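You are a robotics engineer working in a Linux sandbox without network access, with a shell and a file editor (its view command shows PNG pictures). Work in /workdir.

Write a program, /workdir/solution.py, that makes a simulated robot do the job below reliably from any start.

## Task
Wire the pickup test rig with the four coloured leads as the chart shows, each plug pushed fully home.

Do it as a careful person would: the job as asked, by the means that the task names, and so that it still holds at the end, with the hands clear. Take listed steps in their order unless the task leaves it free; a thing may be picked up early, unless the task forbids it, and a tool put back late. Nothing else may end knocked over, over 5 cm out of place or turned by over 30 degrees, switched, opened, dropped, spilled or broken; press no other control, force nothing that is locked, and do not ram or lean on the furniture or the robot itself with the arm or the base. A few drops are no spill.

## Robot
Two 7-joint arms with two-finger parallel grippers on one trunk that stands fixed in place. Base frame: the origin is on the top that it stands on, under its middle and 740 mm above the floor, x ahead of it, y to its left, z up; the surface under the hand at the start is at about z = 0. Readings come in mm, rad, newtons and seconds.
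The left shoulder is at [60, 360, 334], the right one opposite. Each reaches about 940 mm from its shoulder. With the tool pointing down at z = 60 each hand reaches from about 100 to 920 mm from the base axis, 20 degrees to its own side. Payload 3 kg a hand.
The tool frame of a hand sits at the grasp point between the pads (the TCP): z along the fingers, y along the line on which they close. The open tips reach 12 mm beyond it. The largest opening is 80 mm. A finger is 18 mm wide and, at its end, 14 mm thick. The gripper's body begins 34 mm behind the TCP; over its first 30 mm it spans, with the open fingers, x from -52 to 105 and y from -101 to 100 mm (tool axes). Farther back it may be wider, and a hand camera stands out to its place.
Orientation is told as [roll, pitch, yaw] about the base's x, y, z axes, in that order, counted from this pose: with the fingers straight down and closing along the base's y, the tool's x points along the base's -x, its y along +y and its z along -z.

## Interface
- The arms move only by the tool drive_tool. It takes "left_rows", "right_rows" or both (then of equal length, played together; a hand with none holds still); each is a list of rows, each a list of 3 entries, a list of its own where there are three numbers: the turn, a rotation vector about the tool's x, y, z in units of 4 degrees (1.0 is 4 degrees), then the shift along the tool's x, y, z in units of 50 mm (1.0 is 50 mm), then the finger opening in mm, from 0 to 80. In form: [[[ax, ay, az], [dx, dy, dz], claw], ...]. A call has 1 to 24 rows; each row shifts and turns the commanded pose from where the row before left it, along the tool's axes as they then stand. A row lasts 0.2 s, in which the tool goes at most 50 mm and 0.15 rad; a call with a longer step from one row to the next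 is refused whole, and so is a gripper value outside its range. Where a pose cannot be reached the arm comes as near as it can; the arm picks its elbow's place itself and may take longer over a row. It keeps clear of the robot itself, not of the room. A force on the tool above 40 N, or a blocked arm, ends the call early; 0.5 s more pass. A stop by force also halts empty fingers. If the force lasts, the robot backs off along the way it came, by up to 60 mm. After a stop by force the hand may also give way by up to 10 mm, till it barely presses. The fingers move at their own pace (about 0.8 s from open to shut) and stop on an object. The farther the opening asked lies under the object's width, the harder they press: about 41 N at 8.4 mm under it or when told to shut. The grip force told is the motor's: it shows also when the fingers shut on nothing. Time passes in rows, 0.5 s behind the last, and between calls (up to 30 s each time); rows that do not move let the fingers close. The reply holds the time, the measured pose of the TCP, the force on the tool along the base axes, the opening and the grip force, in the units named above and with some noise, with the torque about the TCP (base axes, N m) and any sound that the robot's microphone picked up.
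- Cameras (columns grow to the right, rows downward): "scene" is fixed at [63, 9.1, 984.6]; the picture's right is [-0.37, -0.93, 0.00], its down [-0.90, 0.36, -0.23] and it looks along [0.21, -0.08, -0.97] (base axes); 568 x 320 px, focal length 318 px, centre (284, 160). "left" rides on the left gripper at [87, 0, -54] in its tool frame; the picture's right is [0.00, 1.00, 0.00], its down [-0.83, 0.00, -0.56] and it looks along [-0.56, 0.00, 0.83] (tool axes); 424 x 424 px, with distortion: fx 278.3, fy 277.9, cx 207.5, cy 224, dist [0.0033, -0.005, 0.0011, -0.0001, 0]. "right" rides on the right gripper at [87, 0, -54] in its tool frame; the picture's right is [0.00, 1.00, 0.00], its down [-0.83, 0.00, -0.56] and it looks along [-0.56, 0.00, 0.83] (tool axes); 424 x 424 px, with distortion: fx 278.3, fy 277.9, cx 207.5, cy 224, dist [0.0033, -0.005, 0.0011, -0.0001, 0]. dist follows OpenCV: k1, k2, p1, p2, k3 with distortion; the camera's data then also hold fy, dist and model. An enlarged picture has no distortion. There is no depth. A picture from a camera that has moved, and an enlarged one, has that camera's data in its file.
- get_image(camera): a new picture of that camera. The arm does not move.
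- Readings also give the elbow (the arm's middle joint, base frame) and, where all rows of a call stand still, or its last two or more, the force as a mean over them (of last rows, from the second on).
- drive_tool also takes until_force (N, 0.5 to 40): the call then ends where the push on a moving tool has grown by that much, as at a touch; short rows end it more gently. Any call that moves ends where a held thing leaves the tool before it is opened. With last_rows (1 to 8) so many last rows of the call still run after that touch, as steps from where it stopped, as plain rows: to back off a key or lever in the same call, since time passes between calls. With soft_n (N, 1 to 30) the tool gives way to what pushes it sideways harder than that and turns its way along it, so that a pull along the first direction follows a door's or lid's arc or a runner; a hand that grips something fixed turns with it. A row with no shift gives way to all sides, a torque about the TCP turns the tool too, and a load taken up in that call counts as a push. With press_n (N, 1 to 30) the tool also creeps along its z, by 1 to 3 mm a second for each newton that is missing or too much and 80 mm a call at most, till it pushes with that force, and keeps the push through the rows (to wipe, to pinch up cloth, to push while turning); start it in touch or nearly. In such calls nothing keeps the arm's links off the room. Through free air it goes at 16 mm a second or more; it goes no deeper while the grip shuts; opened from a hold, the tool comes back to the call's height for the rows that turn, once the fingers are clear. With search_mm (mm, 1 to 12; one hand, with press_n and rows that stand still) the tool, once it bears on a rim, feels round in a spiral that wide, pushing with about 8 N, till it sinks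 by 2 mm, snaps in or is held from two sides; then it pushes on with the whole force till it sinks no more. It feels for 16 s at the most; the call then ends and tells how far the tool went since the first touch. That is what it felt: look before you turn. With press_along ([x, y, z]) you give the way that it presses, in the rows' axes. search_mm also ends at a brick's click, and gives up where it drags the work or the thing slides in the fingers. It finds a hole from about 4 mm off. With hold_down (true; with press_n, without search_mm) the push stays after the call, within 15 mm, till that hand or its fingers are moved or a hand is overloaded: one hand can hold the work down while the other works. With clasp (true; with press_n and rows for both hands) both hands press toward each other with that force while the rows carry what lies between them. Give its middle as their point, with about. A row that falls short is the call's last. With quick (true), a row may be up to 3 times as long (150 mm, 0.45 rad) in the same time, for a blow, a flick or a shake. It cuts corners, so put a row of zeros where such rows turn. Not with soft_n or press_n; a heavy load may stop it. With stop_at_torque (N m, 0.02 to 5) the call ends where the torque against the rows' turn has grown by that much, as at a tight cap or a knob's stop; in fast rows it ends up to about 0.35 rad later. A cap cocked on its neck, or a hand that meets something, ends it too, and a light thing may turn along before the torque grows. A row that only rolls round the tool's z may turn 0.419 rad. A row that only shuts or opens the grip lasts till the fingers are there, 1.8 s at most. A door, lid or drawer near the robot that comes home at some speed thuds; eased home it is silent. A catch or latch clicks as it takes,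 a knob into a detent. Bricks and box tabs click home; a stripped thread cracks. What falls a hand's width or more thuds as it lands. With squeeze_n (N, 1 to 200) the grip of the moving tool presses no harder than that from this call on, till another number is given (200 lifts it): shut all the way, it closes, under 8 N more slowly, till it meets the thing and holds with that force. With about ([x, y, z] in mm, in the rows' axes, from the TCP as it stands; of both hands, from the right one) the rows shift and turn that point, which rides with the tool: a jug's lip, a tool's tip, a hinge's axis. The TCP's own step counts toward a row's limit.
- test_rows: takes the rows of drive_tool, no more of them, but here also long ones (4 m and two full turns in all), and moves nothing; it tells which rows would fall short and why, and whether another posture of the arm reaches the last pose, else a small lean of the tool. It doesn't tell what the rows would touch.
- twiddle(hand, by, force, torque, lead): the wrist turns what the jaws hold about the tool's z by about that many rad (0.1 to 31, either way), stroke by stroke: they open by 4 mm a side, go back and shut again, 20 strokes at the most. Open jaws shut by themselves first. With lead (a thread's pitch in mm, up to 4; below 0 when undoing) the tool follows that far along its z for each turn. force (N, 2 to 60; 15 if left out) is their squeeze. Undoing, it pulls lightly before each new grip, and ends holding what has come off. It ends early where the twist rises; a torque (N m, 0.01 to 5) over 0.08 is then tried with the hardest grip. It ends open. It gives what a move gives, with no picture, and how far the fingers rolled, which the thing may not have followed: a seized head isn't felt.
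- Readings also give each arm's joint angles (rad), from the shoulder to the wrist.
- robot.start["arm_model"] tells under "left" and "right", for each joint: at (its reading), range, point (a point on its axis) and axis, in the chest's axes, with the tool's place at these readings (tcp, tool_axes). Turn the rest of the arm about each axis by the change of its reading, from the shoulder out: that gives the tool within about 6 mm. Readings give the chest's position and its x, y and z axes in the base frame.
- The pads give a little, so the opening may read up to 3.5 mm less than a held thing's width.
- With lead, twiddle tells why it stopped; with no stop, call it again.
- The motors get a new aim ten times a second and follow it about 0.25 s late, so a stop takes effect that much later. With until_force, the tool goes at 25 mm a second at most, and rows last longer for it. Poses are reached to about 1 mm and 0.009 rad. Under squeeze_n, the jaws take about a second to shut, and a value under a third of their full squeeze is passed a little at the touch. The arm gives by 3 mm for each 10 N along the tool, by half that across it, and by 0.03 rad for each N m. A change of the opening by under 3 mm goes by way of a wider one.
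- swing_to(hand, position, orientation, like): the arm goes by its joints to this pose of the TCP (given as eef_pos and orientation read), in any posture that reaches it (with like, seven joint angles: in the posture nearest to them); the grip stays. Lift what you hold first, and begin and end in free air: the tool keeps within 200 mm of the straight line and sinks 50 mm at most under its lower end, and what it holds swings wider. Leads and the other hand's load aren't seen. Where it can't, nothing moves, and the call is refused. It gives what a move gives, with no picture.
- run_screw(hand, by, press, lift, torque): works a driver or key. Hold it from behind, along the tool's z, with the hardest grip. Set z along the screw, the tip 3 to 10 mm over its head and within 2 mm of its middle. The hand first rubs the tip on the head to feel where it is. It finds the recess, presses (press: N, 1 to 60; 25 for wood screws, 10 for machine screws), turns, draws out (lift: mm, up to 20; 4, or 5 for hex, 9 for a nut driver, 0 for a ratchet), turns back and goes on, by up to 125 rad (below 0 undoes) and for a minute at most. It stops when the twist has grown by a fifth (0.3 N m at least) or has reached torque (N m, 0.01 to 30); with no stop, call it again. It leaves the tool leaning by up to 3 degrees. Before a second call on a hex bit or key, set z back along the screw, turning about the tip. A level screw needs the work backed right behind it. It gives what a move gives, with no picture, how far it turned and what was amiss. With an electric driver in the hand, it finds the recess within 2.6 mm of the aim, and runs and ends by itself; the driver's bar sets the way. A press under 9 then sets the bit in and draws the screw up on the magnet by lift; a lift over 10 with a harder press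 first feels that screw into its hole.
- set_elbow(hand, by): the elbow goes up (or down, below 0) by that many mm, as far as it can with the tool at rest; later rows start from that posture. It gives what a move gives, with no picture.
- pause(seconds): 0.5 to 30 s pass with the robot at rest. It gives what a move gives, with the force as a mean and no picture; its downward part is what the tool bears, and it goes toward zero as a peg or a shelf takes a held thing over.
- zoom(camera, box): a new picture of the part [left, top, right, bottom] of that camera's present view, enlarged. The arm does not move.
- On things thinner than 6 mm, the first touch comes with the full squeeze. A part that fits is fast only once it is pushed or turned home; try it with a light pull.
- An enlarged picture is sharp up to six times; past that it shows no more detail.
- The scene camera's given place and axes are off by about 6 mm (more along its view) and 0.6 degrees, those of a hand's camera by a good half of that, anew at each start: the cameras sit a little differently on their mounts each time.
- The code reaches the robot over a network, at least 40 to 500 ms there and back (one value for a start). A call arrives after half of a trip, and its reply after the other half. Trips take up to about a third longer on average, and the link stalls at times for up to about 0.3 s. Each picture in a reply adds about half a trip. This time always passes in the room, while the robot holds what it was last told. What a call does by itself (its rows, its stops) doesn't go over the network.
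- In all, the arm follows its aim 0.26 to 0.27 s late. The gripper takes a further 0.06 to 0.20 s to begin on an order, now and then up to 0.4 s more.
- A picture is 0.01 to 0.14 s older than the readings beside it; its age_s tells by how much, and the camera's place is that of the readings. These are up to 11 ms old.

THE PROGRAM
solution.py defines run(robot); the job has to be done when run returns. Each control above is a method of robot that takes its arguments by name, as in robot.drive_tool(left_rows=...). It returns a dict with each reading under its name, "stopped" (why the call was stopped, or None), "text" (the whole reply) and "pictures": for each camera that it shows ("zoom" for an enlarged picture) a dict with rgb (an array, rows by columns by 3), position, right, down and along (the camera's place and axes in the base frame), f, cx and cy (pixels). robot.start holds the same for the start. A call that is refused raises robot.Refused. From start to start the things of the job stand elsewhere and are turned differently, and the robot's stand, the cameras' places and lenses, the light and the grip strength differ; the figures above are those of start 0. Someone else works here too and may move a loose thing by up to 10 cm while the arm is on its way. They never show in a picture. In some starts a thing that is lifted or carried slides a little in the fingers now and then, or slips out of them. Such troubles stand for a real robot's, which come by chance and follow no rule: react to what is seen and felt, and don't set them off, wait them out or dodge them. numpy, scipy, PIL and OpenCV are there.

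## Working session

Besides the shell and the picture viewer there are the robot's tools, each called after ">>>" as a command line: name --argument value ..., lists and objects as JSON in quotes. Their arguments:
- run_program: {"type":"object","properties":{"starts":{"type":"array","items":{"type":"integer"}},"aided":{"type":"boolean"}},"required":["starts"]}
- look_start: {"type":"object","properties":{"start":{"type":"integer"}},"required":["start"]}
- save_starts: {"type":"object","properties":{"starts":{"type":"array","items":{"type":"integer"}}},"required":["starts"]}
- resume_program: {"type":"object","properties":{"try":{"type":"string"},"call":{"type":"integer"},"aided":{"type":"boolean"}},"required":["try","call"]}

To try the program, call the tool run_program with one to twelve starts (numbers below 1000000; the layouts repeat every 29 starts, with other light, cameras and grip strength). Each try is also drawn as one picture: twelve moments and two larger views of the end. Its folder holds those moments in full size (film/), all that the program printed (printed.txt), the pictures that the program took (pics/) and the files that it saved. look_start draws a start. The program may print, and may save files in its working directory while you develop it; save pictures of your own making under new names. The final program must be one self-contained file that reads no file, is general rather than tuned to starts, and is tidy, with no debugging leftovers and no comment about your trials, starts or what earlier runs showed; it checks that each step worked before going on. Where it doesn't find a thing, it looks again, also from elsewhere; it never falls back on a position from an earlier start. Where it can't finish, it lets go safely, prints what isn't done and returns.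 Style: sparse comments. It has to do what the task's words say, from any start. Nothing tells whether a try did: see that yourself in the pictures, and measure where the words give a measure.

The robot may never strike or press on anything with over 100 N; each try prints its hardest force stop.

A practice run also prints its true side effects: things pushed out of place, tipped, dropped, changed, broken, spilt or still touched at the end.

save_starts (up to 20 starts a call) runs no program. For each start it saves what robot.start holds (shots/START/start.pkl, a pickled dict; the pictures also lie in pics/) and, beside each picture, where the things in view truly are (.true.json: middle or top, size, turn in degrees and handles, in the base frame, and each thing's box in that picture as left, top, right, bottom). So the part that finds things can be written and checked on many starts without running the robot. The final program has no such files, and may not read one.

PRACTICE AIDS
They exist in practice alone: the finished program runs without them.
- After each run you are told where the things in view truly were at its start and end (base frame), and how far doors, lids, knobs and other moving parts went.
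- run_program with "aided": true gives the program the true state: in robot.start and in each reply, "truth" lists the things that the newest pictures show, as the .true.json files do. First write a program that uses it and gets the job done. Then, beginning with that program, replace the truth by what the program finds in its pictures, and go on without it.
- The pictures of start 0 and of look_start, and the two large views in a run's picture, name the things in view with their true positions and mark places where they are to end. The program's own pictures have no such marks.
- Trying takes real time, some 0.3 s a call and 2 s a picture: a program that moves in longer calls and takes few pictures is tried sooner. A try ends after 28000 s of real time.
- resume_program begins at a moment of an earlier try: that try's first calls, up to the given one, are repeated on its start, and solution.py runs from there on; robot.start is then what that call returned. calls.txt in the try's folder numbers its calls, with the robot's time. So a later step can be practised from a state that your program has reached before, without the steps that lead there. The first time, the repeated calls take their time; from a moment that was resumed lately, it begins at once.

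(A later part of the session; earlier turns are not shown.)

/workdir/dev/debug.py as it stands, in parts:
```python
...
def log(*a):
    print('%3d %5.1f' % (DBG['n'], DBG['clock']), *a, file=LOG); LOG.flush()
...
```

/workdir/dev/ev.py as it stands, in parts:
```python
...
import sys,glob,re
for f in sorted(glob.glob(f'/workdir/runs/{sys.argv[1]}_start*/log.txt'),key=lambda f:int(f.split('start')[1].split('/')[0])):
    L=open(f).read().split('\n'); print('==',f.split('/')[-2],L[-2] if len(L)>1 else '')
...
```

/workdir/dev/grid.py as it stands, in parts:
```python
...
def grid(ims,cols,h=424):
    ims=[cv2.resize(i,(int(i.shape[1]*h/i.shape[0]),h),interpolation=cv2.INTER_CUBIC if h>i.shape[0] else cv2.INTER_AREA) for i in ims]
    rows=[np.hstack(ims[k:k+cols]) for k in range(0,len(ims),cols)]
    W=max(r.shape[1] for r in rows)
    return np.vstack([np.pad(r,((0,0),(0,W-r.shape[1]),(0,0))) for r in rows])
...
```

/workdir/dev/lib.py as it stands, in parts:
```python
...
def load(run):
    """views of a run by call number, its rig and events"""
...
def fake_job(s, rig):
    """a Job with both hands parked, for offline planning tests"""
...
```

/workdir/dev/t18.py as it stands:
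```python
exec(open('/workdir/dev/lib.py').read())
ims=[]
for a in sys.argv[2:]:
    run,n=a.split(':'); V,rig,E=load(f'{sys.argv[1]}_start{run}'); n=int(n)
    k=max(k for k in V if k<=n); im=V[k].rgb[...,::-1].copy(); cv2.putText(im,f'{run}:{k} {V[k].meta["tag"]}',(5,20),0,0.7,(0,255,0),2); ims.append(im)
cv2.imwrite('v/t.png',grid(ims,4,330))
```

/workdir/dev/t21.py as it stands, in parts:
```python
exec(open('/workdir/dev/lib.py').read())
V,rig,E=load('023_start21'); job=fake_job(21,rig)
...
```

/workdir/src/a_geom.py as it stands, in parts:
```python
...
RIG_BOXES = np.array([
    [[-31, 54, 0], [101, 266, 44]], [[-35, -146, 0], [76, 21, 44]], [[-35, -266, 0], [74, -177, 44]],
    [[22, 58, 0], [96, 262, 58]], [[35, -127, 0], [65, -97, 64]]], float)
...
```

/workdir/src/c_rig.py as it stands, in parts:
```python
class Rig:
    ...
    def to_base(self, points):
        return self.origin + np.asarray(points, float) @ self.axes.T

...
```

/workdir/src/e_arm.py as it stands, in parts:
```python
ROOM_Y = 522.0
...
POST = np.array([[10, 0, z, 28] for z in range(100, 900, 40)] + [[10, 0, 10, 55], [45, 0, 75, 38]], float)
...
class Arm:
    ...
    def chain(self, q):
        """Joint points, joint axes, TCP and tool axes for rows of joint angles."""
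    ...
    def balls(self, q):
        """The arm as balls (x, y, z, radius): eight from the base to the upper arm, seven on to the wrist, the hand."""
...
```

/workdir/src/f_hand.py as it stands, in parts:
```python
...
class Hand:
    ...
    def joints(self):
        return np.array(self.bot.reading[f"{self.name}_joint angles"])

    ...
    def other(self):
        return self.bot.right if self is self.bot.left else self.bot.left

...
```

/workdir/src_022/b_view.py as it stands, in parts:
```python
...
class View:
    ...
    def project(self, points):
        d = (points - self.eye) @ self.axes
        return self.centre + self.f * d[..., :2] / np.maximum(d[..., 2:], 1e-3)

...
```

View /workdir/v/t.png

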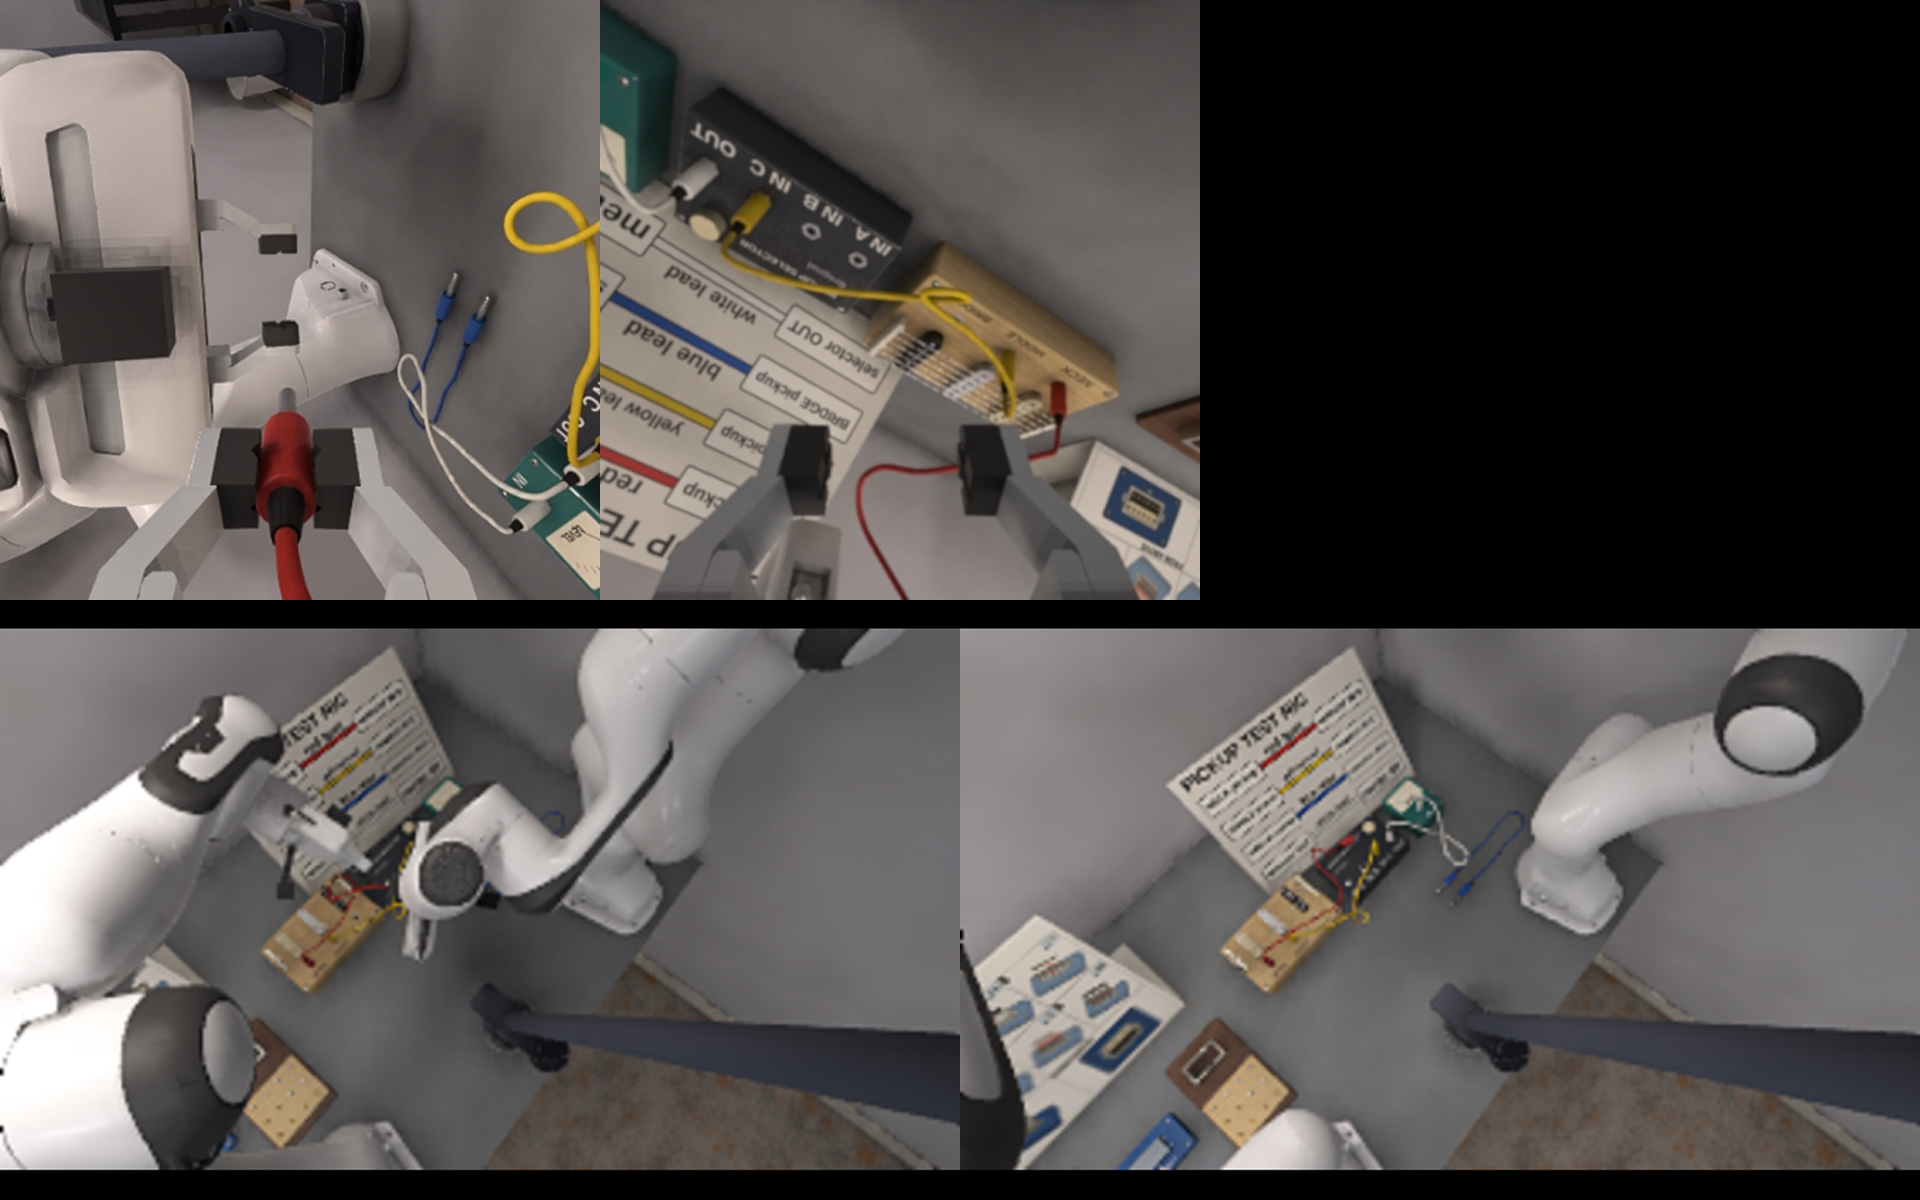

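```bash
cd /workdir && python3 dev/t18.py 023 16:211 16:239 16:298 16:460 16:489 16:571 1:221 7:93 && for r in "16 198 213" "16 448 462" "16 489 520" "16 548 600" "1 212 223"; do set -- $r; echo "== $r"; awk -v a=$2 -v b=$3 '$1>=a && $1<=b' runs/023_start$1/log.txt | grep 'plan\|truth\|!!\|< find\|> lift\|> hand_over\|> take' | sed 's/array//' | cut -c1-220; done
```

```text
== 16 198 213
198 338.6 < find [[<yellow [363.6   3.1   7. ] [-0.022 -1.     0.   ] 0.64> [v197 v198]]]
198 338.6       truth [([410.0, 40.0, 51.0], 0), ([364.0, 2.0, 7.0], 90)]
198 338.6    plan <yellow [363.6   3.1   7. ] [-0.022 -1.     0.   ] 0.64> None 0.2s
198 338.6    plan <yellow [363.6   3.1   7. ] [-0.022 -1.     0.   ] 0.64> None 0.2s
203 347.2 < find [[<yellow [363.5   3.    7. ] [ 0.041 -0.999  0.   ] 0.92> [v202 v203]]]
203 347.2       truth [([410.0, 40.0, 51.0], 0), ([364.0, 2.0, 7.0], 90)]
206 353.5    plan <yellow [363.5   3.    7. ] [ 0.041 -0.999  0.   ] 0.92> None 0.3s
207 353.5    plan <yellow [363.5   3.    7. ] [ 0.041 -0.999  0.   ] 0.92> <G left [360.1  11.8  23.1] (34.0, 0, 44.0, ([   0. ,    0. , -177.7]), 4.0)> 0.1s
207 353.5    plan <yellow [274.8 -50.    7. ] [ 0.041 -0.999  0.   ] 0.00> <G right [275.8 -74.   13.4] (6.4, 0, 20.0, ([ 0. ,  0. , 92.3]), 1.5)> 0.1s
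211 360.2 !! look_again the plug is not where it was seen
213 360.2 !! relocate the plug is not where it was seen
213 360.2 !! fetch the plug is not where it was seen
== 16 448 462
448 719.2 < find [[<blue [ 288.4 -324.3    9.8] [-0.838  0.397 -0.375] 0.87> [v447 v448]]]
448 719.2       truth [([289.0, -324.0, 14.0], 72), ([410.0, -117.0, 51.0], 0)]
448 719.2    plan <blue [ 288.4 -324.3    9.8] [-0.838  0.397 -0.375] 0.87> None 0.3s
448 719.2    plan <blue [ 288.4 -324.3    9.8] [-0.838  0.397 -0.375] 0.87> None 0.2s
453 727.2 < find [[<blue [ 289.4 -323.3   11.5] [-0.858  0.427 -0.284] 0.93> [v452 v453]]]
453 727.2       truth [([289.0, -324.0, 14.0], 72), ([410.0, -117.0, 51.0], 0)]
456 733.4    plan <blue [ 289.4 -323.3   11.5] [-0.858  0.427 -0.284] 0.93> <G left [ 268.1 -312.8   13.9] (6.4, 0, 20.0, ([  0. ,  -4.5, -26.5]), 0.9)> 0.1s
460 740.6    plan <blue [ 290.5 -325.    10.8] [-0.86   0.412 -0.301] 0.92> None 0.3s
460 740.6 !! look_again there is no room for the fingers
462 740.6 !! wire there is no room for the fingers
462 740.6 !! fetch there is no room for the fingers
== 16 489 520
489 778.7    plan <blue [ 288.9 -324.5   11.6] [-0.862  0.42  -0.285] 0.93> <G left [ 296.5 -328.2   15.7] (14.0, 0, 26.0, ([  0. ,  -4.5, -26. ]), 0.7)> 0.1s
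489 778.7 > take [<G left [ 296.5 -328.2   15.7] (14.0, 0, 26.0, ([  0. ,  -4.5, -26. ]), 0.7)>]
510 821.1 < find [[<blue [ 247.1 -278.2    9.3] [-0.832  0.442 -0.336] 0.84> [v509 v510]]]
510 821.1       truth [([248.0, -278.0, 13.0], 73), ([410.0, -117.0, 51.0], 0)]
510 821.1    plan <blue [ 247.1 -278.2    9.3] [-0.832  0.442 -0.336] 0.84> None 0.2s
510 821.1    plan <blue [ 247.1 -278.2    9.3] [-0.832  0.442 -0.336] 0.84> None 0.2s
515 829.0 < find [[<blue [ 248.3 -277.4   11.3] [-0.848  0.456 -0.271] 0.88> [v514 v515]]]
515 829.0       truth [([248.0, -278.0, 13.0], 73), ([410.0, -117.0, 51.0], 0)]
518 835.4    plan <blue [ 248.3 -277.4   11.3] [-0.848  0.456 -0.271] 0.88> <G left [ 227.5 -266.2   13.8] (6.4, 0, 20.0, ([  0. ,  -3.7, -28.3]), 0.9)> 0.1s
== 16 548 600
558 900.3 < find [[<yellow [346.3 -24.   23.1] [ 0.83  -0.277  0.484] 0.58> [v557 v558]]]
558 900.3       truth [([410.0, 40.0, 51.0], 0), ([332.0, -19.0, 17.0], 65)]
558 900.3    plan <yellow [346.3 -24.   23.1] [ 0.83  -0.277  0.484] 0.58> None 0.2s
558 900.3    plan <yellow [346.3 -24.   23.1] [ 0.83  -0.277  0.484] 0.58> None 0.2s
563 908.9 < find []
563 908.9       truth [([410.0, 40.0, 51.0], 0), ([332.0, -19.0, 17.0], 65)]
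566 915.4    plan <yellow [346.3 -24.   23.1] [ 0.83  -0.277  0.484] 0.58> None 0.2s
567 915.4    plan <yellow [346.3 -24.   23.1] [ 0.83  -0.277  0.484] 0.58> <G right [338.5 -21.4  20.2] (14.0, 0, 26.0, ([  0. ,  17. , 161.5]), 3.3)> 0.1s
567 915.4    plan <yellow [249.8 -50.    7. ] [ 0.949 -0.317  0.   ] 0.00> <G left [272.6 -57.6  13.4] (6.4, 0, 20.0, ([  0. ,   0. , 161.5]), 1.1)> 0.1s
571 921.9    plan <yellow [347.  -23.   22.8] [ 0.812 -0.264  0.52 ] 0.80> <G right [339.3 -20.5  19.5] (14.0, 0, 26.0, ([  0. ,  19.3, 162. ]), 5.2)> 0.1s
571 921.9 > take [<G right [339.3 -20.5  19.5] (14.0, 0, 26.0, ([  0. ,  19.3, 162. ]), 5.2)>]
577 930.7 !! take the fingers did not close on what they should
579 930.7 !! carry the fingers did not close on what they should
579 930.7 !! relocate the fingers did not close on what they should
579 930.7 !! fetch the fingers did not close on what they should
592 942.8 < find [[<yellow [306.9 -68.4   7. ] [-0.979 -0.206  0.   ] 0.77> [v591 v592]]]
592 942.8       truth [([410.0, 40.0, 51.0], 0), ([309.0, -68.0, 8.0], 82)]
592 942.8    plan <yellow [306.9 -68.4   7. ] [-0.979 -0.206  0.   ] 0.77> <G left [283.4 -73.4  13.4] (6.4, 0, 20.0, ([ 0. ,  0. , 11.9]), 1.5)> 0.1s
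596 954.1    plan <yellow [310.1 -68.2   7. ] [-0.985 -0.172  0.   ] 0.95> <G left [286.4 -72.3  13.4] (6.4, 0, 20.0, ([0. , 0. , 9.9]), 1.4)> 0.0s
596 954.1 > take [<G left [286.4 -72.3  13.4] (6.4, 0, 20.0, ([0. , 0. , 9.9]), 1.4)>]
599 959.5 > lift [left yellow]
== 1 212 223
215 340.8 < find [[<white [ 294.8 -182.6    7. ] [-0.303  0.953  0.   ] 0.82> [v214 v215]]]
215 340.8       truth [([295.0, -183.0, 7.0], 90), ([410.0, -290.0, 51.0], 0)]
215 340.8    plan <white [ 294.8 -182.6    7. ] [-0.303  0.953  0.   ] 0.82> None 0.4s
215 340.8    plan <white [ 294.8 -182.6    7. ] [-0.303  0.953  0.   ] 0.82> <G left [ 287.6 -159.7   13.4] (6.4, 0, 20.0, ([  0. ,   0. , -72.3]), 4.6)> 0.5s
217 340.8 < find [[<red [ 186.7 -129.3    8.7] [-0.93   0.307 -0.201] 0.89> [v216 v217]]]
217 340.8       truth [([188.0, -130.0, 10.0], 78), ([410.0, -109.0, 51.0], 0)]
217 340.8    plan <red [ 186.7 -129.3    8.7] [-0.93   0.307 -0.201] 0.89> <G left [ 164.3 -121.9   13.4] (6.4, 0, 20.0, ([  0. ,  -0. , -18.3]), 1.9)> 0.1s
221 354.9    plan <red [ 188.2 -130.7    8.5] [-0.924  0.302 -0.234] 0.90> None 0.3s
221 354.9 !! look_again there is no room for the fingers
223 354.9 !! wire there is no room for the fingers
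```

View /workdir/v/t.png

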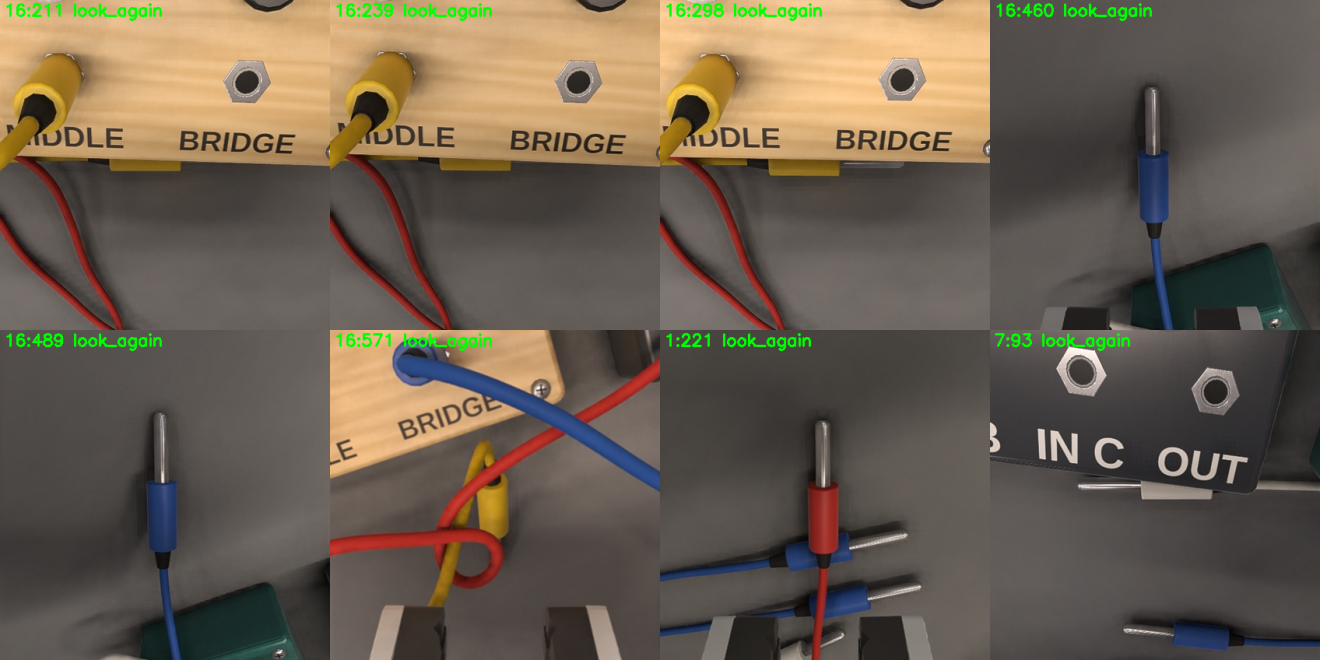

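```bash
cd /workdir && cat src/b_view.py && cat > dev/t22.py <<'EOF'
exec(open('/workdir/dev/lib.py').read())
ims=[]
for d in sorted(glob.glob(f'runs/{sys.argv[1]}_start*')):
    f=sorted(glob.glob(d+'/film/*.png'))[-1]; im=cv2.imread(f)[40:300,130:440].copy(); cv2.putText(im,d.split('start')[1],(5,20),0,0.7,(0,255,0),2); ims.append(im)
cv2.imwrite('v/t.png',grid(ims,4,320))
EOF
python3 dev/t22.py 023; for s in 1 2 7 10 16 21; do grep -A6 '> push_home' runs/023_start$s/log.txt | grep "until_force" | grep -c stopped; done
```

```text
class Camera:
    """A hand camera: its lens, its seat in the tool frame and the colour in which it sees the table."""

    def __init__(self, picture, tcp, axes):
        self.f = picture["f"]
        self.centre = np.array([picture["cx"], picture["cy"]])
        self.size = np.array(picture["rgb"].shape[1::-1])
        seat = np.column_stack([picture[k] for k in ("right", "down", "along")])
        self.axes = Rotation.from_matrix(axes.T @ seat).as_matrix()
        self.place = axes.T @ (picture["position"] - tcp)
        self.grey = np.full(3, 110.0)


class View:
    """A picture with the poses that both hands had; the first of them carried the camera."""

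    def __init__(self, picture, camera, hands):
        self.rgb, self.f = picture["rgb"], picture["f"]
        self.centre = np.array([picture["cx"], picture["cy"]])
        self.camera, self.hands = camera, hands
        self.tcp, self.tool = hands[0][:2]
        self.maps, self.plugs = {}, {}

    @property
    def eye(self):
        return self.tcp + self.tool @ self.camera.place

    @property
    def axes(self):
        return self.tool @ self.camera.axes

    def project(self, points):
        d = (points - self.eye) @ self.axes
        return self.centre + self.f * d[..., :2] / np.maximum(d[..., 2:], 1e-3)

    def at_height(self, pixels, z):
        flat = (pixels - self.centre) / self.f
        ray = np.concatenate([flat, np.ones_like(flat[..., :1])], -1) @ self.axes.T
        return self.eye + ray * (z - self.eye[2]) / np.minimum(ray[..., 2:], -1e-3)

    def sample(self, image, points, mode=cv2.INTER_LINEAR):
        """The image at a two-dimensional array of points."""
        return cv2.remap(image, self.project(points).astype(np.float32), None, mode, borderMode=cv2.BORDER_REPLICATE)

    def frames(self, points, border=2):
        pixels = self.project(points)
        return ((pixels > border) & (pixels < np.array(self.rgb.shape[1::-1]) - 1 - border)).all(-1)

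    def sees(self, points, border=2):
        """Which points lie in the picture with no hand in front of them."""
        seen = self.frames(points, border)
        for tcp, tool, gap in self.hands:
            boxes = hand_boxes(gap)[:8 if tcp is self.tcp else None]
            eye = (self.eye - tcp) @ tool
            ray = ((points - self.eye) @ tool)[..., None, :] + 1e-9
            for low, high in boxes:
                t = np.stack([low - eye, high - eye]) / ray
                enter, leave = t.min(-2).max(-1), t.max(-2).min(-1)
                seen &= ~((enter < leave) & (enter < 1) & (leave > 0))
        return seen

    def map(self, name):
        """How much each pixel looks like a lead's colour or like black: about 0 for the table, 1 for a match."""
        if name not in self.maps:
            rgb = cv2.GaussianBlur(self.rgb.astype(np.float32), (0, 0), 0.6) / self.camera.grey.astype(np.float32)
            r, g, b = np.moveaxis(np.log(rgb + 0.06), -1, 0)
            low, high = np.minimum(np.minimum(r, g), b), np.maximum(np.maximum(r, g), b)
            self.maps = {
                "red": ramp(r - g, 0.25, 0.75),
                "yellow": ramp(g - b, 0.4, 0.9) * ramp(r - g, 0.65, 0.45) * ramp(r - g, -0.15, 0.0),
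                "blue": ramp(b - g, 0.12, 0.42),
                "white": 2 * (low - 0.1) - 2 * ramp(high - low, 0.2, 0.5) * np.maximum(low, 0),
                "black": ramp(high, -0.25, -0.75),
                "light": (r + g + b) / 3}
        return self.maps[name]


def ramp(value, zero, one):
    return np.clip((value - zero) / (one - zero), 0, 1)


def level_grid(xs, ys, z):
    x, y = np.meshgrid(xs, ys, indexing="ij")
    return np.stack([x, y, np.full_like(x, z)], -1)


0
0
3
0
0
0
```

View /workdir/v/t.png

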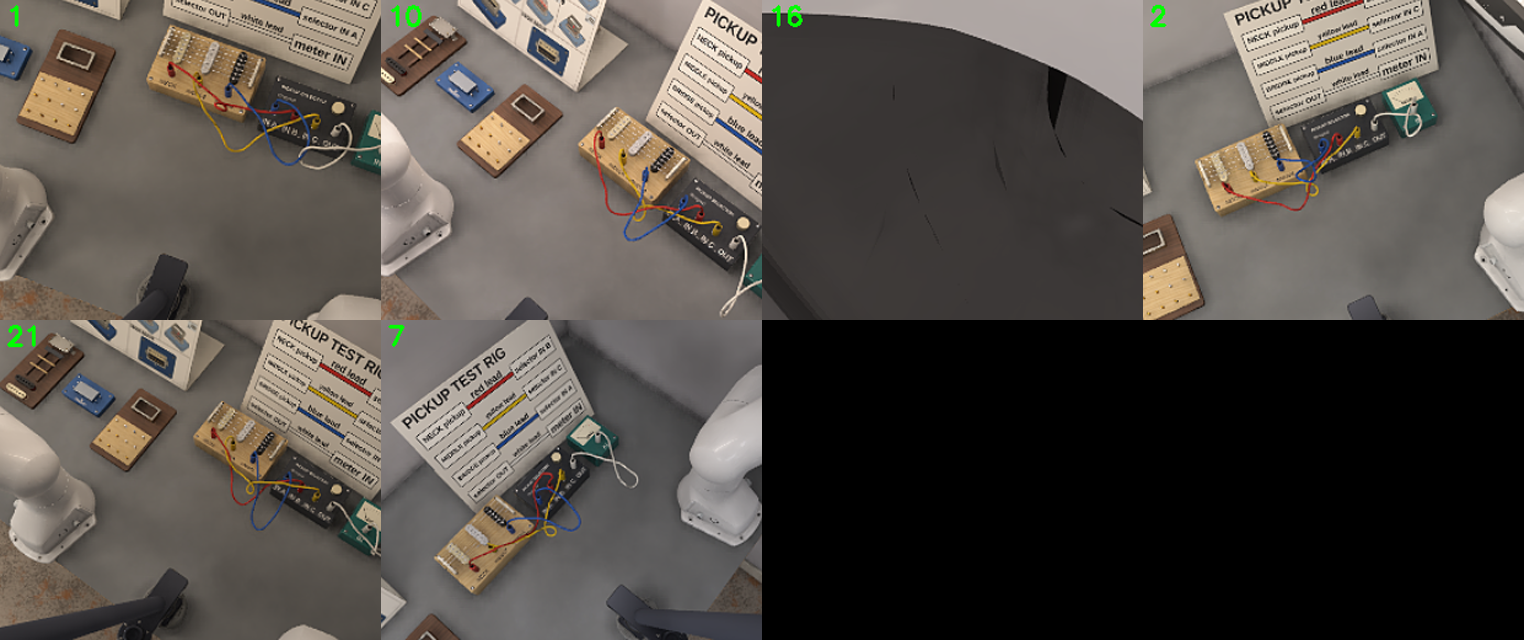

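```bash
cd /workdir && awk '$1>=497 && $1<=512' runs/023_start7/log.txt | sed 's/ q \[[^]]*\]//; s/swing err \[[^]]*\]/sw/; s/the force on the tool changed by as much as was asked//; s/{.until_force.: \([0-9]*\)}/u\1/' | grep -v '   look\|height\|seated\|> inspect' | cut -c1-200; grep -A7 '> push_home' runs/023_start7/log.txt | grep "until_force" | grep stopped | cut -c1-120; grep -h REFUSED runs/02[0-3]*/log.txt | sed 's/.*REFUSED//' | sort | uniq -c | sort -rn | head -20; grep -h "leant\|blocked" runs/02[0-3]*/log.txt | cut -c1-220
```

```text
497 871.0 > relocate [<red [ 419.7 -137.8   51.6] [-0.039 -0.991 -0.131] 0.88>]
497 871.0    plan <red [ 419.7 -137.8   51.6] [-0.039 -0.991 -0.131] 0.88> None 0.4s
497 871.0    trace 222 [ 419.7 -106.8   54.6] [338.2 -14.4  61.3] [55. 69. 73. 51. 45. 45. 49. 58.]
497 871.0    plan <red [422.5 -96.2  59.4] [-0.229 -0.973 -0.   ] 0.00> <G right [430.5 -78.7  74.5] (4.4, 36.0, 26.0, array([ 0. ,  0. , 41.5]), 7.4)> 0.4s
497 871.0 > open_spot [<red [ 419.7 -137.8   51.6] [-0.039 -0.991 -0.131] 0.88> <G right [430.5 -78.7  74.5] (4.4, 36.0, 26.0, array([ 0. ,  0. , 41.5]), 7.4)> v494]
497 871.0    plan <red [224.8 -50.    7. ] [-0.039 -0.999 -0.   ] 0.00> <G right [223.8 -74.   13.4] (6.4, 0, 20.0, array([ 0. ,  0. , 87.7]), 1.9)> 0.2s
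497 871.0 < open_spot [-195.    87.8   -0. ]
497 871.0 > carry [<G right [430.5 -78.7  74.5] (4.4, 36.0, 26.0, array([ 0. ,  0. , 41.5]), 7.4)> <red [ 419.7 -137.8   51.6] [-0.039 -0.991 -0.131] 0.88> [-195.    87.8   -0. ]]
497 871.0 > take [<G right [430.5 -78.7  74.5] (4.4, 36.0, 26.0, array([ 0. ,  0. , 41.5]), 7.4)>]
498 891.0      . r 0 sw [430.4 -78.5 205.1] F [ 0.1 -0.5 -0.1] g 79.9
499 892.4      . r 1  [430.4 -78.5 204.8] F [0.5 0.5 0.8] g 25.9
500 893.4      . r 0 sw [430.5 -78.5 179.6] F [ 0.7 -0.4  0.3] g 25.9
501 894.6      . r 0 sw [430.7 -78.7  92. ] F [ 0.1 -0.5  0.8] g 25.9
502 896.3      . r 5 u4 [430.4 -78.2  74.9] F [-0.4  0.8  0.1] g 25.9
503 897.6      . r 1  [430.4 -78.3  74.9] F [ 0.3 -0.3  0.4] g 3.7
504 903.5      . r 11 u5 [430.7 -79.3 205.2] F [-0.5 -0.2 -0.6] g 3.7
505 912.7      . r 22 u5 [234.3   9.1 204.9] F [0.1 0.  0.4] g 3.7
506 921.3      . r 24 u4 [234.4   9.3  12.6] F [ 0.2 -0.3  1.4] g 3.7 stopped in row 24 (right hand): the force on the tool passed its limit at 40 N (the readings are from after the stop)
507 922.4      . r 1 u4 [234.5   9.4  12.4] F [-0.6 -0.6  0.8] g 3.7 stopped in row 1 (right hand): 
508 923.9      . r 1  [234.5   9.4  12.4] F [-0.3  0.5 -0.2] g 25.7
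509 932.2      . r 17 u5 [234.6   9.6 205.3] F [ 0.   0.9 -0.6] g 25.7
510 936.1      . r 0 sw [ 420.2 -330.4  499.7] F [-0.1 -0.5  0.5] g 25.7
511 937.5      . r 1  [ 420.3 -330.2  499.6] F [ 0.8 -0.4  0.1] g 79.7
442 804.0      . r 9 {'until_force': 5} [ 363.4 -107.9  145.9] F [ 0.7  1.9 -3.1] g 19.7 q [0.5 0.1 0.1 2.5 0.3 0.9 0.4]
443 805.2      . r 5 {'until_force': 5} [ 363.7 -107.1  148.7] F [ 1.4  2.2 -3.9] g 19.7 q [0.5 0.  0.1 2.5 0.3 0.9 0.4]
549 999.9      . l 9 {'until_force': 5} [ 364.2 -109.4  140.9] F [ 0.6  0.2 -0.4] g 19.8 q [0.9 0.4 0.  2.  0.4 1.  0.7]
      5  swing_to [ 379.3 -284.2  239.1] [-0.   0.3  0.1  2.1  0.2  1.9 -1.5] it found no way there; nothing moved
      5  swing_to [ 155.2 -177.8  205. ] [ 1.4  0.2  0.   2.2 -0.   0.8  0.8] it found no way there; nothing moved
      5  swing_to [ 154.8 -179.   205. ] [ 1.5  0.2 -0.1  2.2  0.   0.8  0.8] it found no way there; nothing moved
      5  swing_to [ 154.1 -178.4  205. ] [ 1.4  0.2  0.   2.2 -0.   0.8  0.8] it found no way there; nothing moved
      2  swing_to [ 392.1 -359.4  166.7] [ 1.1  1.  -0.   0.9  0.   1.2 -0.1] it found no way there; nothing moved
      1  swing_to [312.4 -25.8 219.2] [ 0.6  0.2  0.1  2.2  0.8  1.5 -1.4] it found no way there; nothing moved
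      1  swing_to [311.7 -28.3 220.3] [ 0.6  0.3  0.1  2.   0.7  1.6 -1.1] it found no way there; nothing moved
      1  swing_to [ 420. -330.  500.] [ 0.1 -0.6  0.   2.2  0.   1.5 -1.8] it found no way there; nothing moved
      1  swing_to [ 185.4 -198.7   30.4] [ 1.4  0.4 -0.   2.1  0.   0.6  0.8] it found no way there; nothing moved
      1  swing_to [ 185.  -198.6   30.4] [ 1.4  0.4 -0.   2.2  0.   0.6  0.8] it found no way there; nothing moved
280 412.8      . r 0 swing err [ -3.   35.7 -43.5] [ 314.  -369.3  335.2] F [ 0.  -0.3  0.2] g 30.4 q [-0.8  0.8  1.5  2.8 -1.2  2.9  0.7] the right forearm leant on something, up to 92 N stopped (right hand): the arm wa
280 412.8 !! hand_over the right hand was stopped: stopped (right hand): the arm was blocked (forearm on something outside); the commanded pose is now the measured one
280 412.8 !! wire the right hand was stopped: stopped (right hand): the arm was blocked (forearm on something outside); the commanded pose is now the measured one
281 417.1      . r 0 swing err [-0.1  0.   0. ] [ 419.9 -330.   500. ] F [-0.4 -0.8 -0.6] g 30.4 q [ 0.  -0.6  0.   2.2  0.   1.5 -1.9] the right forearm leant on something, up to 13 N
389 704.0      . r 4 {'until_force': 8} [223.8 -54.3 267.5] F [-0.2 -0.3 -0.1] g 35.9 q [ 1.2 -0.6  0.   2.8 -0.5  0.9  1. ] the right upper arm leant on something, up to 24 N stopped in row 4 (right hand): the arm was b
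```

```bash
cd /workdir && cat > dev/t23.py <<'EOF'
exec(open('/workdir/dev/lib.py').read())
import re
job=fake_job(7,Rig(360,-70,0)); L,R=job.bot.hands
def parts(h,q):
    b=h.arm.balls(q[None]); o=h.other.arm.balls(h.other.joints[None])[0]
    g=lambda A,B: np.linalg.norm(A[:,None,:3]-B[None,:,:3],axis=-1)-A[:,None,3]-B[None,:,3]
    p=g(b[0,5:],POST); oo=g(b[0,5:],o); own=g(b[0,15:],b[0,:8])
    wall=ROOM_Y-abs(b[0,5:,1])-b[0,5:,3]
    f=lambda m,off:(round(m.min()),)+tuple(int(i) for i in np.add(np.unravel_index(m.argmin(),m.shape),off))
    return dict(post=f(p,(5,0)),other=f(oo,(5,0)),own=f(own,(15,0)),wall=f(wall,(5,)))
def fit(h,tcp,q):
    q=np.array(q); r=least_squares(lambda x:np.r_[h.arm.chain(x[None])[2][0]-tcp,(x-q)*30],q); return r.x
for h,tcp,q in [(L,[155.2,-177.8,205],[1.4,.2,0,2.2,0,.8,.8]),(L,[185.4,-198.7,30.4],[1.4,.4,0,2.1,0,.6,.8]),(R,[223.8,-54.3,267.5],[1.2,-.6,0,2.8,-.5,.9,1]),(R,[229.6,-50.2,235],[1.2,-.5,0,2.8,-.5,.8,1])]:
    q=fit(h,tcp,q); print(h.name,tcp,q,parts(h,q))
rows=[]
for f in glob.glob('runs/02[23]*/log.txt'):
    for l in open(f):
        m=re.search(r'\. ([lr]) 0 swing err \[[^]]*\] \[([^]]*)\] F.* q \[([^]]*)\]',l)
        if m:
            h=L if m[1]=='l' else R; tcp=np.array(m[2].split(),float)
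            if tcp[0]<260: 
                q=fit(h,tcp,np.array(m[3].split(),float)); rows.append((parts(h,q),h.name,tcp,q))
for key in ('post','other','own','wall'):
    print(key)
    for r in sorted(rows,key=lambda r:r[0][key][0])[:6]: print('  ',r[0][key],r[1],r[2],r[3])
EOF
python3 dev/t23.py; awk '$1>=640 && $1<=643' runs/023_start7/log.txt | cut -c1-250; awk '$1>=737 && $1<=750' runs/023_start7/log.txt | grep -v look | cut -c1-200
```

```text
left [155.2, -177.8, 205] [ 1.4   0.18 -0.    2.19 -0.    0.8   0.8 ] {'post': (25, 11, 11), 'other': (6, 17, 4), 'own': (386, 18, 2), 'wall': (116, 5)}
left [185.4, -198.7, 30.4] [ 1.38  0.61 -0.02  2.06 -0.    0.54  0.8 ] {'post': (29, 8, 11), 'other': (10, 17, 1), 'own': (387, 20, 0), 'wall': (153, 5)}
right [223.8, -54.3, 267.5] [ 1.22 -0.57  0.01  2.83 -0.49  0.89  1.  ] {'post': (60, 15, 9), 'other': (206, 18, 3), 'own': (179, 20, 2), 'wall': (-36, 7)}
right [229.6, -50.2, 235] [ 1.19 -0.46 -0.01  2.83 -0.5   0.8   1.  ] {'post': (72, 15, 8), 'other': (209, 18, 3), 'own': (178, 20, 2), 'wall': (-11, 7)}
post
   (1, 13, 6) left [155.9 -38.8 119.8] [ 1.32  0.08  0.02  2.6   0.    0.61 -3.  ]
   (3, 13, 8) left [155.3 -38.6 205.2] [ 1.32 -0.11  0.02  2.53  0.    0.92 -3.  ]
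   (3, 13, 4) left [155.7 -37.3  31.6] [ 1.31  0.34  0.02  2.57  0.1   0.38 -3.  ]
   (5, 13, 6) left [155.5 -39.1 119.2] [ 1.01  0.08  0.31  2.6   0.    0.61 -3.  ]
   (11, 13, 6) left [166.9 -83.4 117.9] [ 1.11  0.16  0.21  2.52 -0.1   0.5  -2.8 ]
   (14, 13, 4) left [155.9 -37.6  30.8] [ 1.1   0.36  0.2   2.54 -0.1   0.43 -2.9 ]
other
   (17, 17, 1) left [ 229.  -268.4   31.1] [ 1.21  0.76  0.11  1.79 -0.2   0.6   1.  ]
   (18, 20, 1) left [ 142.4 -206.2   31.1] [1.41 0.59 0.01 2.12 0.4  0.41 1.4 ]
   (19, 17, 4) left [ 183.7 -197.3  204.6] [ 1.38  0.23 -0.02  2.12 -0.    0.8   0.8 ]
   (19, 17, 4) left [ 184.1 -196.4  205. ] [ 1.38  0.23 -0.02  2.12 -0.    0.8   0.8 ]
   (19, 15, 4) left [ 230.  -200.2  210.2] [ 1.43  0.29 -0.07  2.03 -0.49  0.92  1.1 ]
   (19, 17, 2) left [ 227.8 -266.3  119.1] [ 1.11  0.57  0.22  1.87 -0.3   0.69  1.  ]
own
   (64, 18, 2) right [ 232.4 -378.1  235. ] [ 0.07 -0.61  0.19  2.92 -0.23  1.53 -0.8 ]
   (122, 20, 1) left [203.6  85.6  31.8] [0.99 0.21 0.09 2.85 0.1  0.28 0.1 ]
   (124, 20, 2) left [205.5  88.7 120. ] [ 0.8  -0.17  0.3   2.9   0.1   0.59  0.  ]
   (130, 20, 2) right [208.6 -97.6 119. ] [ 0.99 -0.19  0.09  2.95 -0.1   0.52 -0.4 ]
   (131, 20, 1) right [209.6 -95.8  30.7] [ 0.62  0.23  0.32  2.84 -0.7   0.3   0.  ]
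   (133, 20, 0) right [179.3 -61.9  31.5] [1.09 0.22 0.09 2.81 0.1  0.3  0.1 ]
wall
   (-11, 7) right [229.8 -50.4 234.7] [ 1.19 -0.46 -0.01  2.83 -0.5   0.8   1.  ]
   (-3, 7) left [205.2  88.7 205.7] [ 1.09 -0.45 -0.01  2.86 -0.    0.9   0.1 ]
   (7, 7) right [179.1 -62.3 204.9] [ 1.13 -0.39  0.03  2.81  0.11  0.91  0.1 ]
   (13, 7) left [157.4  10.  204.7] [ 1.39 -0.33 -0.11  2.79 -0.    0.71 -1.1 ]
   (14, 7) right [211.9 -34.5 205. ] [ 1.16 -0.36 -0.03  2.82 -0.01  0.69 -0.3 ]
   (15, 7) left [240.1  49.7 235.2] [ 1.29 -0.33 -0.01  2.72 -0.7   1.03  1.1 ]
640 1128.5      . l 0 swing err [0.8 0.3 0.7] [ 184.  -197.   119.1] F [-1.   0.2  0.6] g 26.0 q [ 1.4  0.4 -0.   2.1  0.   0.6  0.8]
641 1128.5    look left look_again x1.8
641 1128.5    plan <blue [ 177.6 -194.3    7. ] [-0.87   0.492  0.   ] 0.95> <G left [ 185.4 -198.7   13.4] (14.0, 0, 26.0, array([  0. ,   0. , -29.5]), 0.7)> 0.0s
641 1128.5 < look_again <G left [ 185.4 -198.7   13.4] (14.0, 0, 26.0, array([  0. ,   0. , -29.5]), 0.7)>
641 1128.5 > carry [<G left [ 185.4 -198.7   13.4] (14.0, 0, 26.0, array([  0. ,   0. , -29.5]), 0.7)> <blue [ 175.4 -192.8    7. ] [-0.866  0.5    0.   ] 0.81> [24.3 42.8  0. ]]
641 1128.5 > take [<G left [ 185.4 -198.7   13.4] (14.0, 0, 26.0, array([  0. ,   0. , -29.5]), 0.7)>]
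641 1128.5      . REFUSED swing_to [ 185.4 -198.7   30.4] [ 1.4  0.4 -0.   2.1  0.   0.6  0.8] it found no way there; nothing moved
642 1130.5      . l 6  [ 183.9 -196.7  108.2] F [-1.   0.9  0.5] g 26.0 q [ 1.4  0.4 -0.   2.1  0.   0.6  0.8] left hand out of reach, approached as far as the arm can: row 1 (row 1: the arm would meet the robot's body; short by 5.0 mm and 0.0 rad)
642 1130.5 !! take the left hand fell short
737 1245.1 > relocate [<blue [ 176.2 -192.7    7. ] [-0.866  0.5    0.   ] 0.84>]
737 1245.1    plan <blue [ 176.2 -192.7    7. ] [-0.866  0.5    0.   ] 0.84> <G left [ 184.  -197.2   13.4] (14.0, 0, 26.0, array([  0.,   0., -30.]), 0.7)> 0.1s
737 1245.1    trace 222 [ 205.3 -207.7    8.4] [ 323.4 -237.6  161.6] [  8.  17.  37.  62.  88. 115. 141. 160.]
737 1245.1    plan <blue [ 214.8 -213.8   12.5] [-0.847  0.532 -0.   ] 0.00> <G left [ 214.8 -213.8   14. ] (4.4, 12.0, 26.0, array([  0. ,   0. , -32.2]), 4.5)> 0.2s
737 1245.1 > open_spot [<blue [ 176.2 -192.7    7. ] [-0.866  0.5    0.   ] 0.84> <G left [ 214.8 -213.8   14. ] (4.4, 12.0, 26.0, array([  0. ,   0. , -32.2]), 4.5)> v734]
737 1245.1    plan <blue [ 199.8 -150.     7. ] [-0.866  0.5    0.   ] 0.00> <G left [ 179.  -138.    13.4] (6.4, 0, 20.0, array([  0.,   0., -30.]), 0.9)> 0.0s
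737 1245.1 < open_spot [23.5 42.7  0. ]
737 1245.1 > carry [<G left [ 214.8 -213.8   14. ] (4.4, 12.0, 26.0, array([  0. ,   0. , -32.2]), 4.5)> <blue [ 176.2 -192.7    7. ] [-0.866  0.5    0.   ] 0.84> [23.5 42.7  0. ]]
737 1245.1 > take [<G left [ 214.8 -213.8   14. ] (4.4, 12.0, 26.0, array([  0. ,   0. , -32.2]), 4.5)>]
738 1266.6      . l 0 swing err [ 0.4  0.5 -0.1] [ 215.2 -213.3  204.9] F [ 0.6 -0.7 -0.2] g 80.1 q [ 1.3  0.3  0.   2.  -0.   0.8  0.8]
739 1268.0      . l 1  [ 215.4 -213.2  204.7] F [-0.1 -0.1  0. ] g 26.7 q [ 1.3  0.3  0.   2.  -0.   0.8  0.8]
740 1269.1      . l 0 swing err [0.7 0.3 0.4] [ 215.5 -213.5  119.4] F [0.4 0.1 0.7] g 26.7 q [ 1.4  0.4 -0.1  2.1  0.1  0.6  0.7]
741 1270.3      . l 0 swing err [ 0.5  0.1 -0.2] [ 215.3 -213.7   30.8] F [-1.1  0.7 -1.3] g 26.7 q [ 1.3  0.6 -0.   2.   0.   0.5  0.7]
742 1272.0      . l 5 {'until_force': 4} [ 215.3 -213.6   14.4] F [-0.4  0.3  0.9] g 26.7 q [ 1.3  0.7 -0.   2.   0.   0.5  0.7]
743 1273.2      . l 1  [ 215.2 -213.6   14.3] F [-0.2 -0.1  0.6] g 3.2 q [ 1.3  0.7 -0.   2.   0.   0.5  0.7]
744 1281.6      . l 16 {'until_force': 5} [ 214.8 -213.2  204.2] F [ 0.   0.5 -0.3] g 3.2 q [ 1.3  0.3 -0.   2.   0.   0.8  0.7]
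745 1284.3      . l 5 {'until_force': 5} [ 238.2 -170.9  204.6] F [ 0.   0.2 -0.6] g 3.2 q [ 1.3  0.2 -0.   2.2  0.   0.8  0.7]
746 1293.0      . l 24 {'until_force': 4} [ 238.  -170.4   12.4] F [ 0.3 -0.2  0.1] g 3.2 q [ 1.3  0.6 -0.   2.1  0.   0.4  0.7] stopped in row 24 (left hand): the force on the tool changed by as much
747 1294.0      . l 1 {'until_force': 4} [ 237.9 -170.5   12.4] F [ 0.1  0.5 -1.2] g 3.2 q [ 1.3  0.6 -0.   2.1  0.   0.4  0.7] stopped in row 1 (left hand): the force on the tool changed by as much a
748 1295.3      . l 1  [ 237.9 -170.4   12.4] F [ 0.  -0.1  0.6] g 26.0 q [ 1.3  0.6 -0.   2.1  0.   0.4  0.7]
749 1303.6      . l 17 {'until_force': 5} [ 238.2 -170.4  204.4] F [ 0.3  0.8 -0.5] g 26.2 q [ 1.3  0.2 -0.   2.2  0.   0.8  0.7]
750 1307.9      . l 0 swing err [0.2 0.5 0.1] [420.2 330.5 500.1] F [-0.5 -0.6 -0.2] g 26.2 q [ 0.  -0.6  0.   2.2  0.   1.5 -1.9]
```

```bash
cd /workdir && cat > dev/t24.py <<'EOF'
exec(open('/workdir/dev/lib.py').read())
V,rig,E=load('023_start21')
ims=[cv2.imread('runs/023_start21/pics/'+f) for f in ('297_left.png','351_right.png')]
def wire(v):
    im=cv2.resize(v.rgb[...,::-1],None,fx=1.5,fy=1.5)
    for lo,hi in RIG_BOXES:
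        for z in (0,hi[2]-1):
            p=v.project(rig.to_base([[lo[0],lo[1],z],[hi[0],lo[1],z],[hi[0],hi[1],z],[lo[0],hi[1],z]]))*1.5+0.25
            cv2.polylines(im,[np.round(p*16).astype(np.int32)],True,(0,255,0) if z else (255,0,255),1,cv2.LINE_AA,4)
    return im
ims+=[wire(V[239]),wire(V[277]),wire(V[80]),wire(V[233])]
cv2.imwrite('v/t.png',grid(ims,3,520))
EOF
python3 dev/t24.py
```

```text
/workdir/dev/t24.py:9: RuntimeWarning: invalid value encountered in cast
  cv2.polylines(im,[np.round(p*16).astype(np.int32)],True,(0,255,0) if z else (255,0,255),1,cv2.LINE_AA,4)
```

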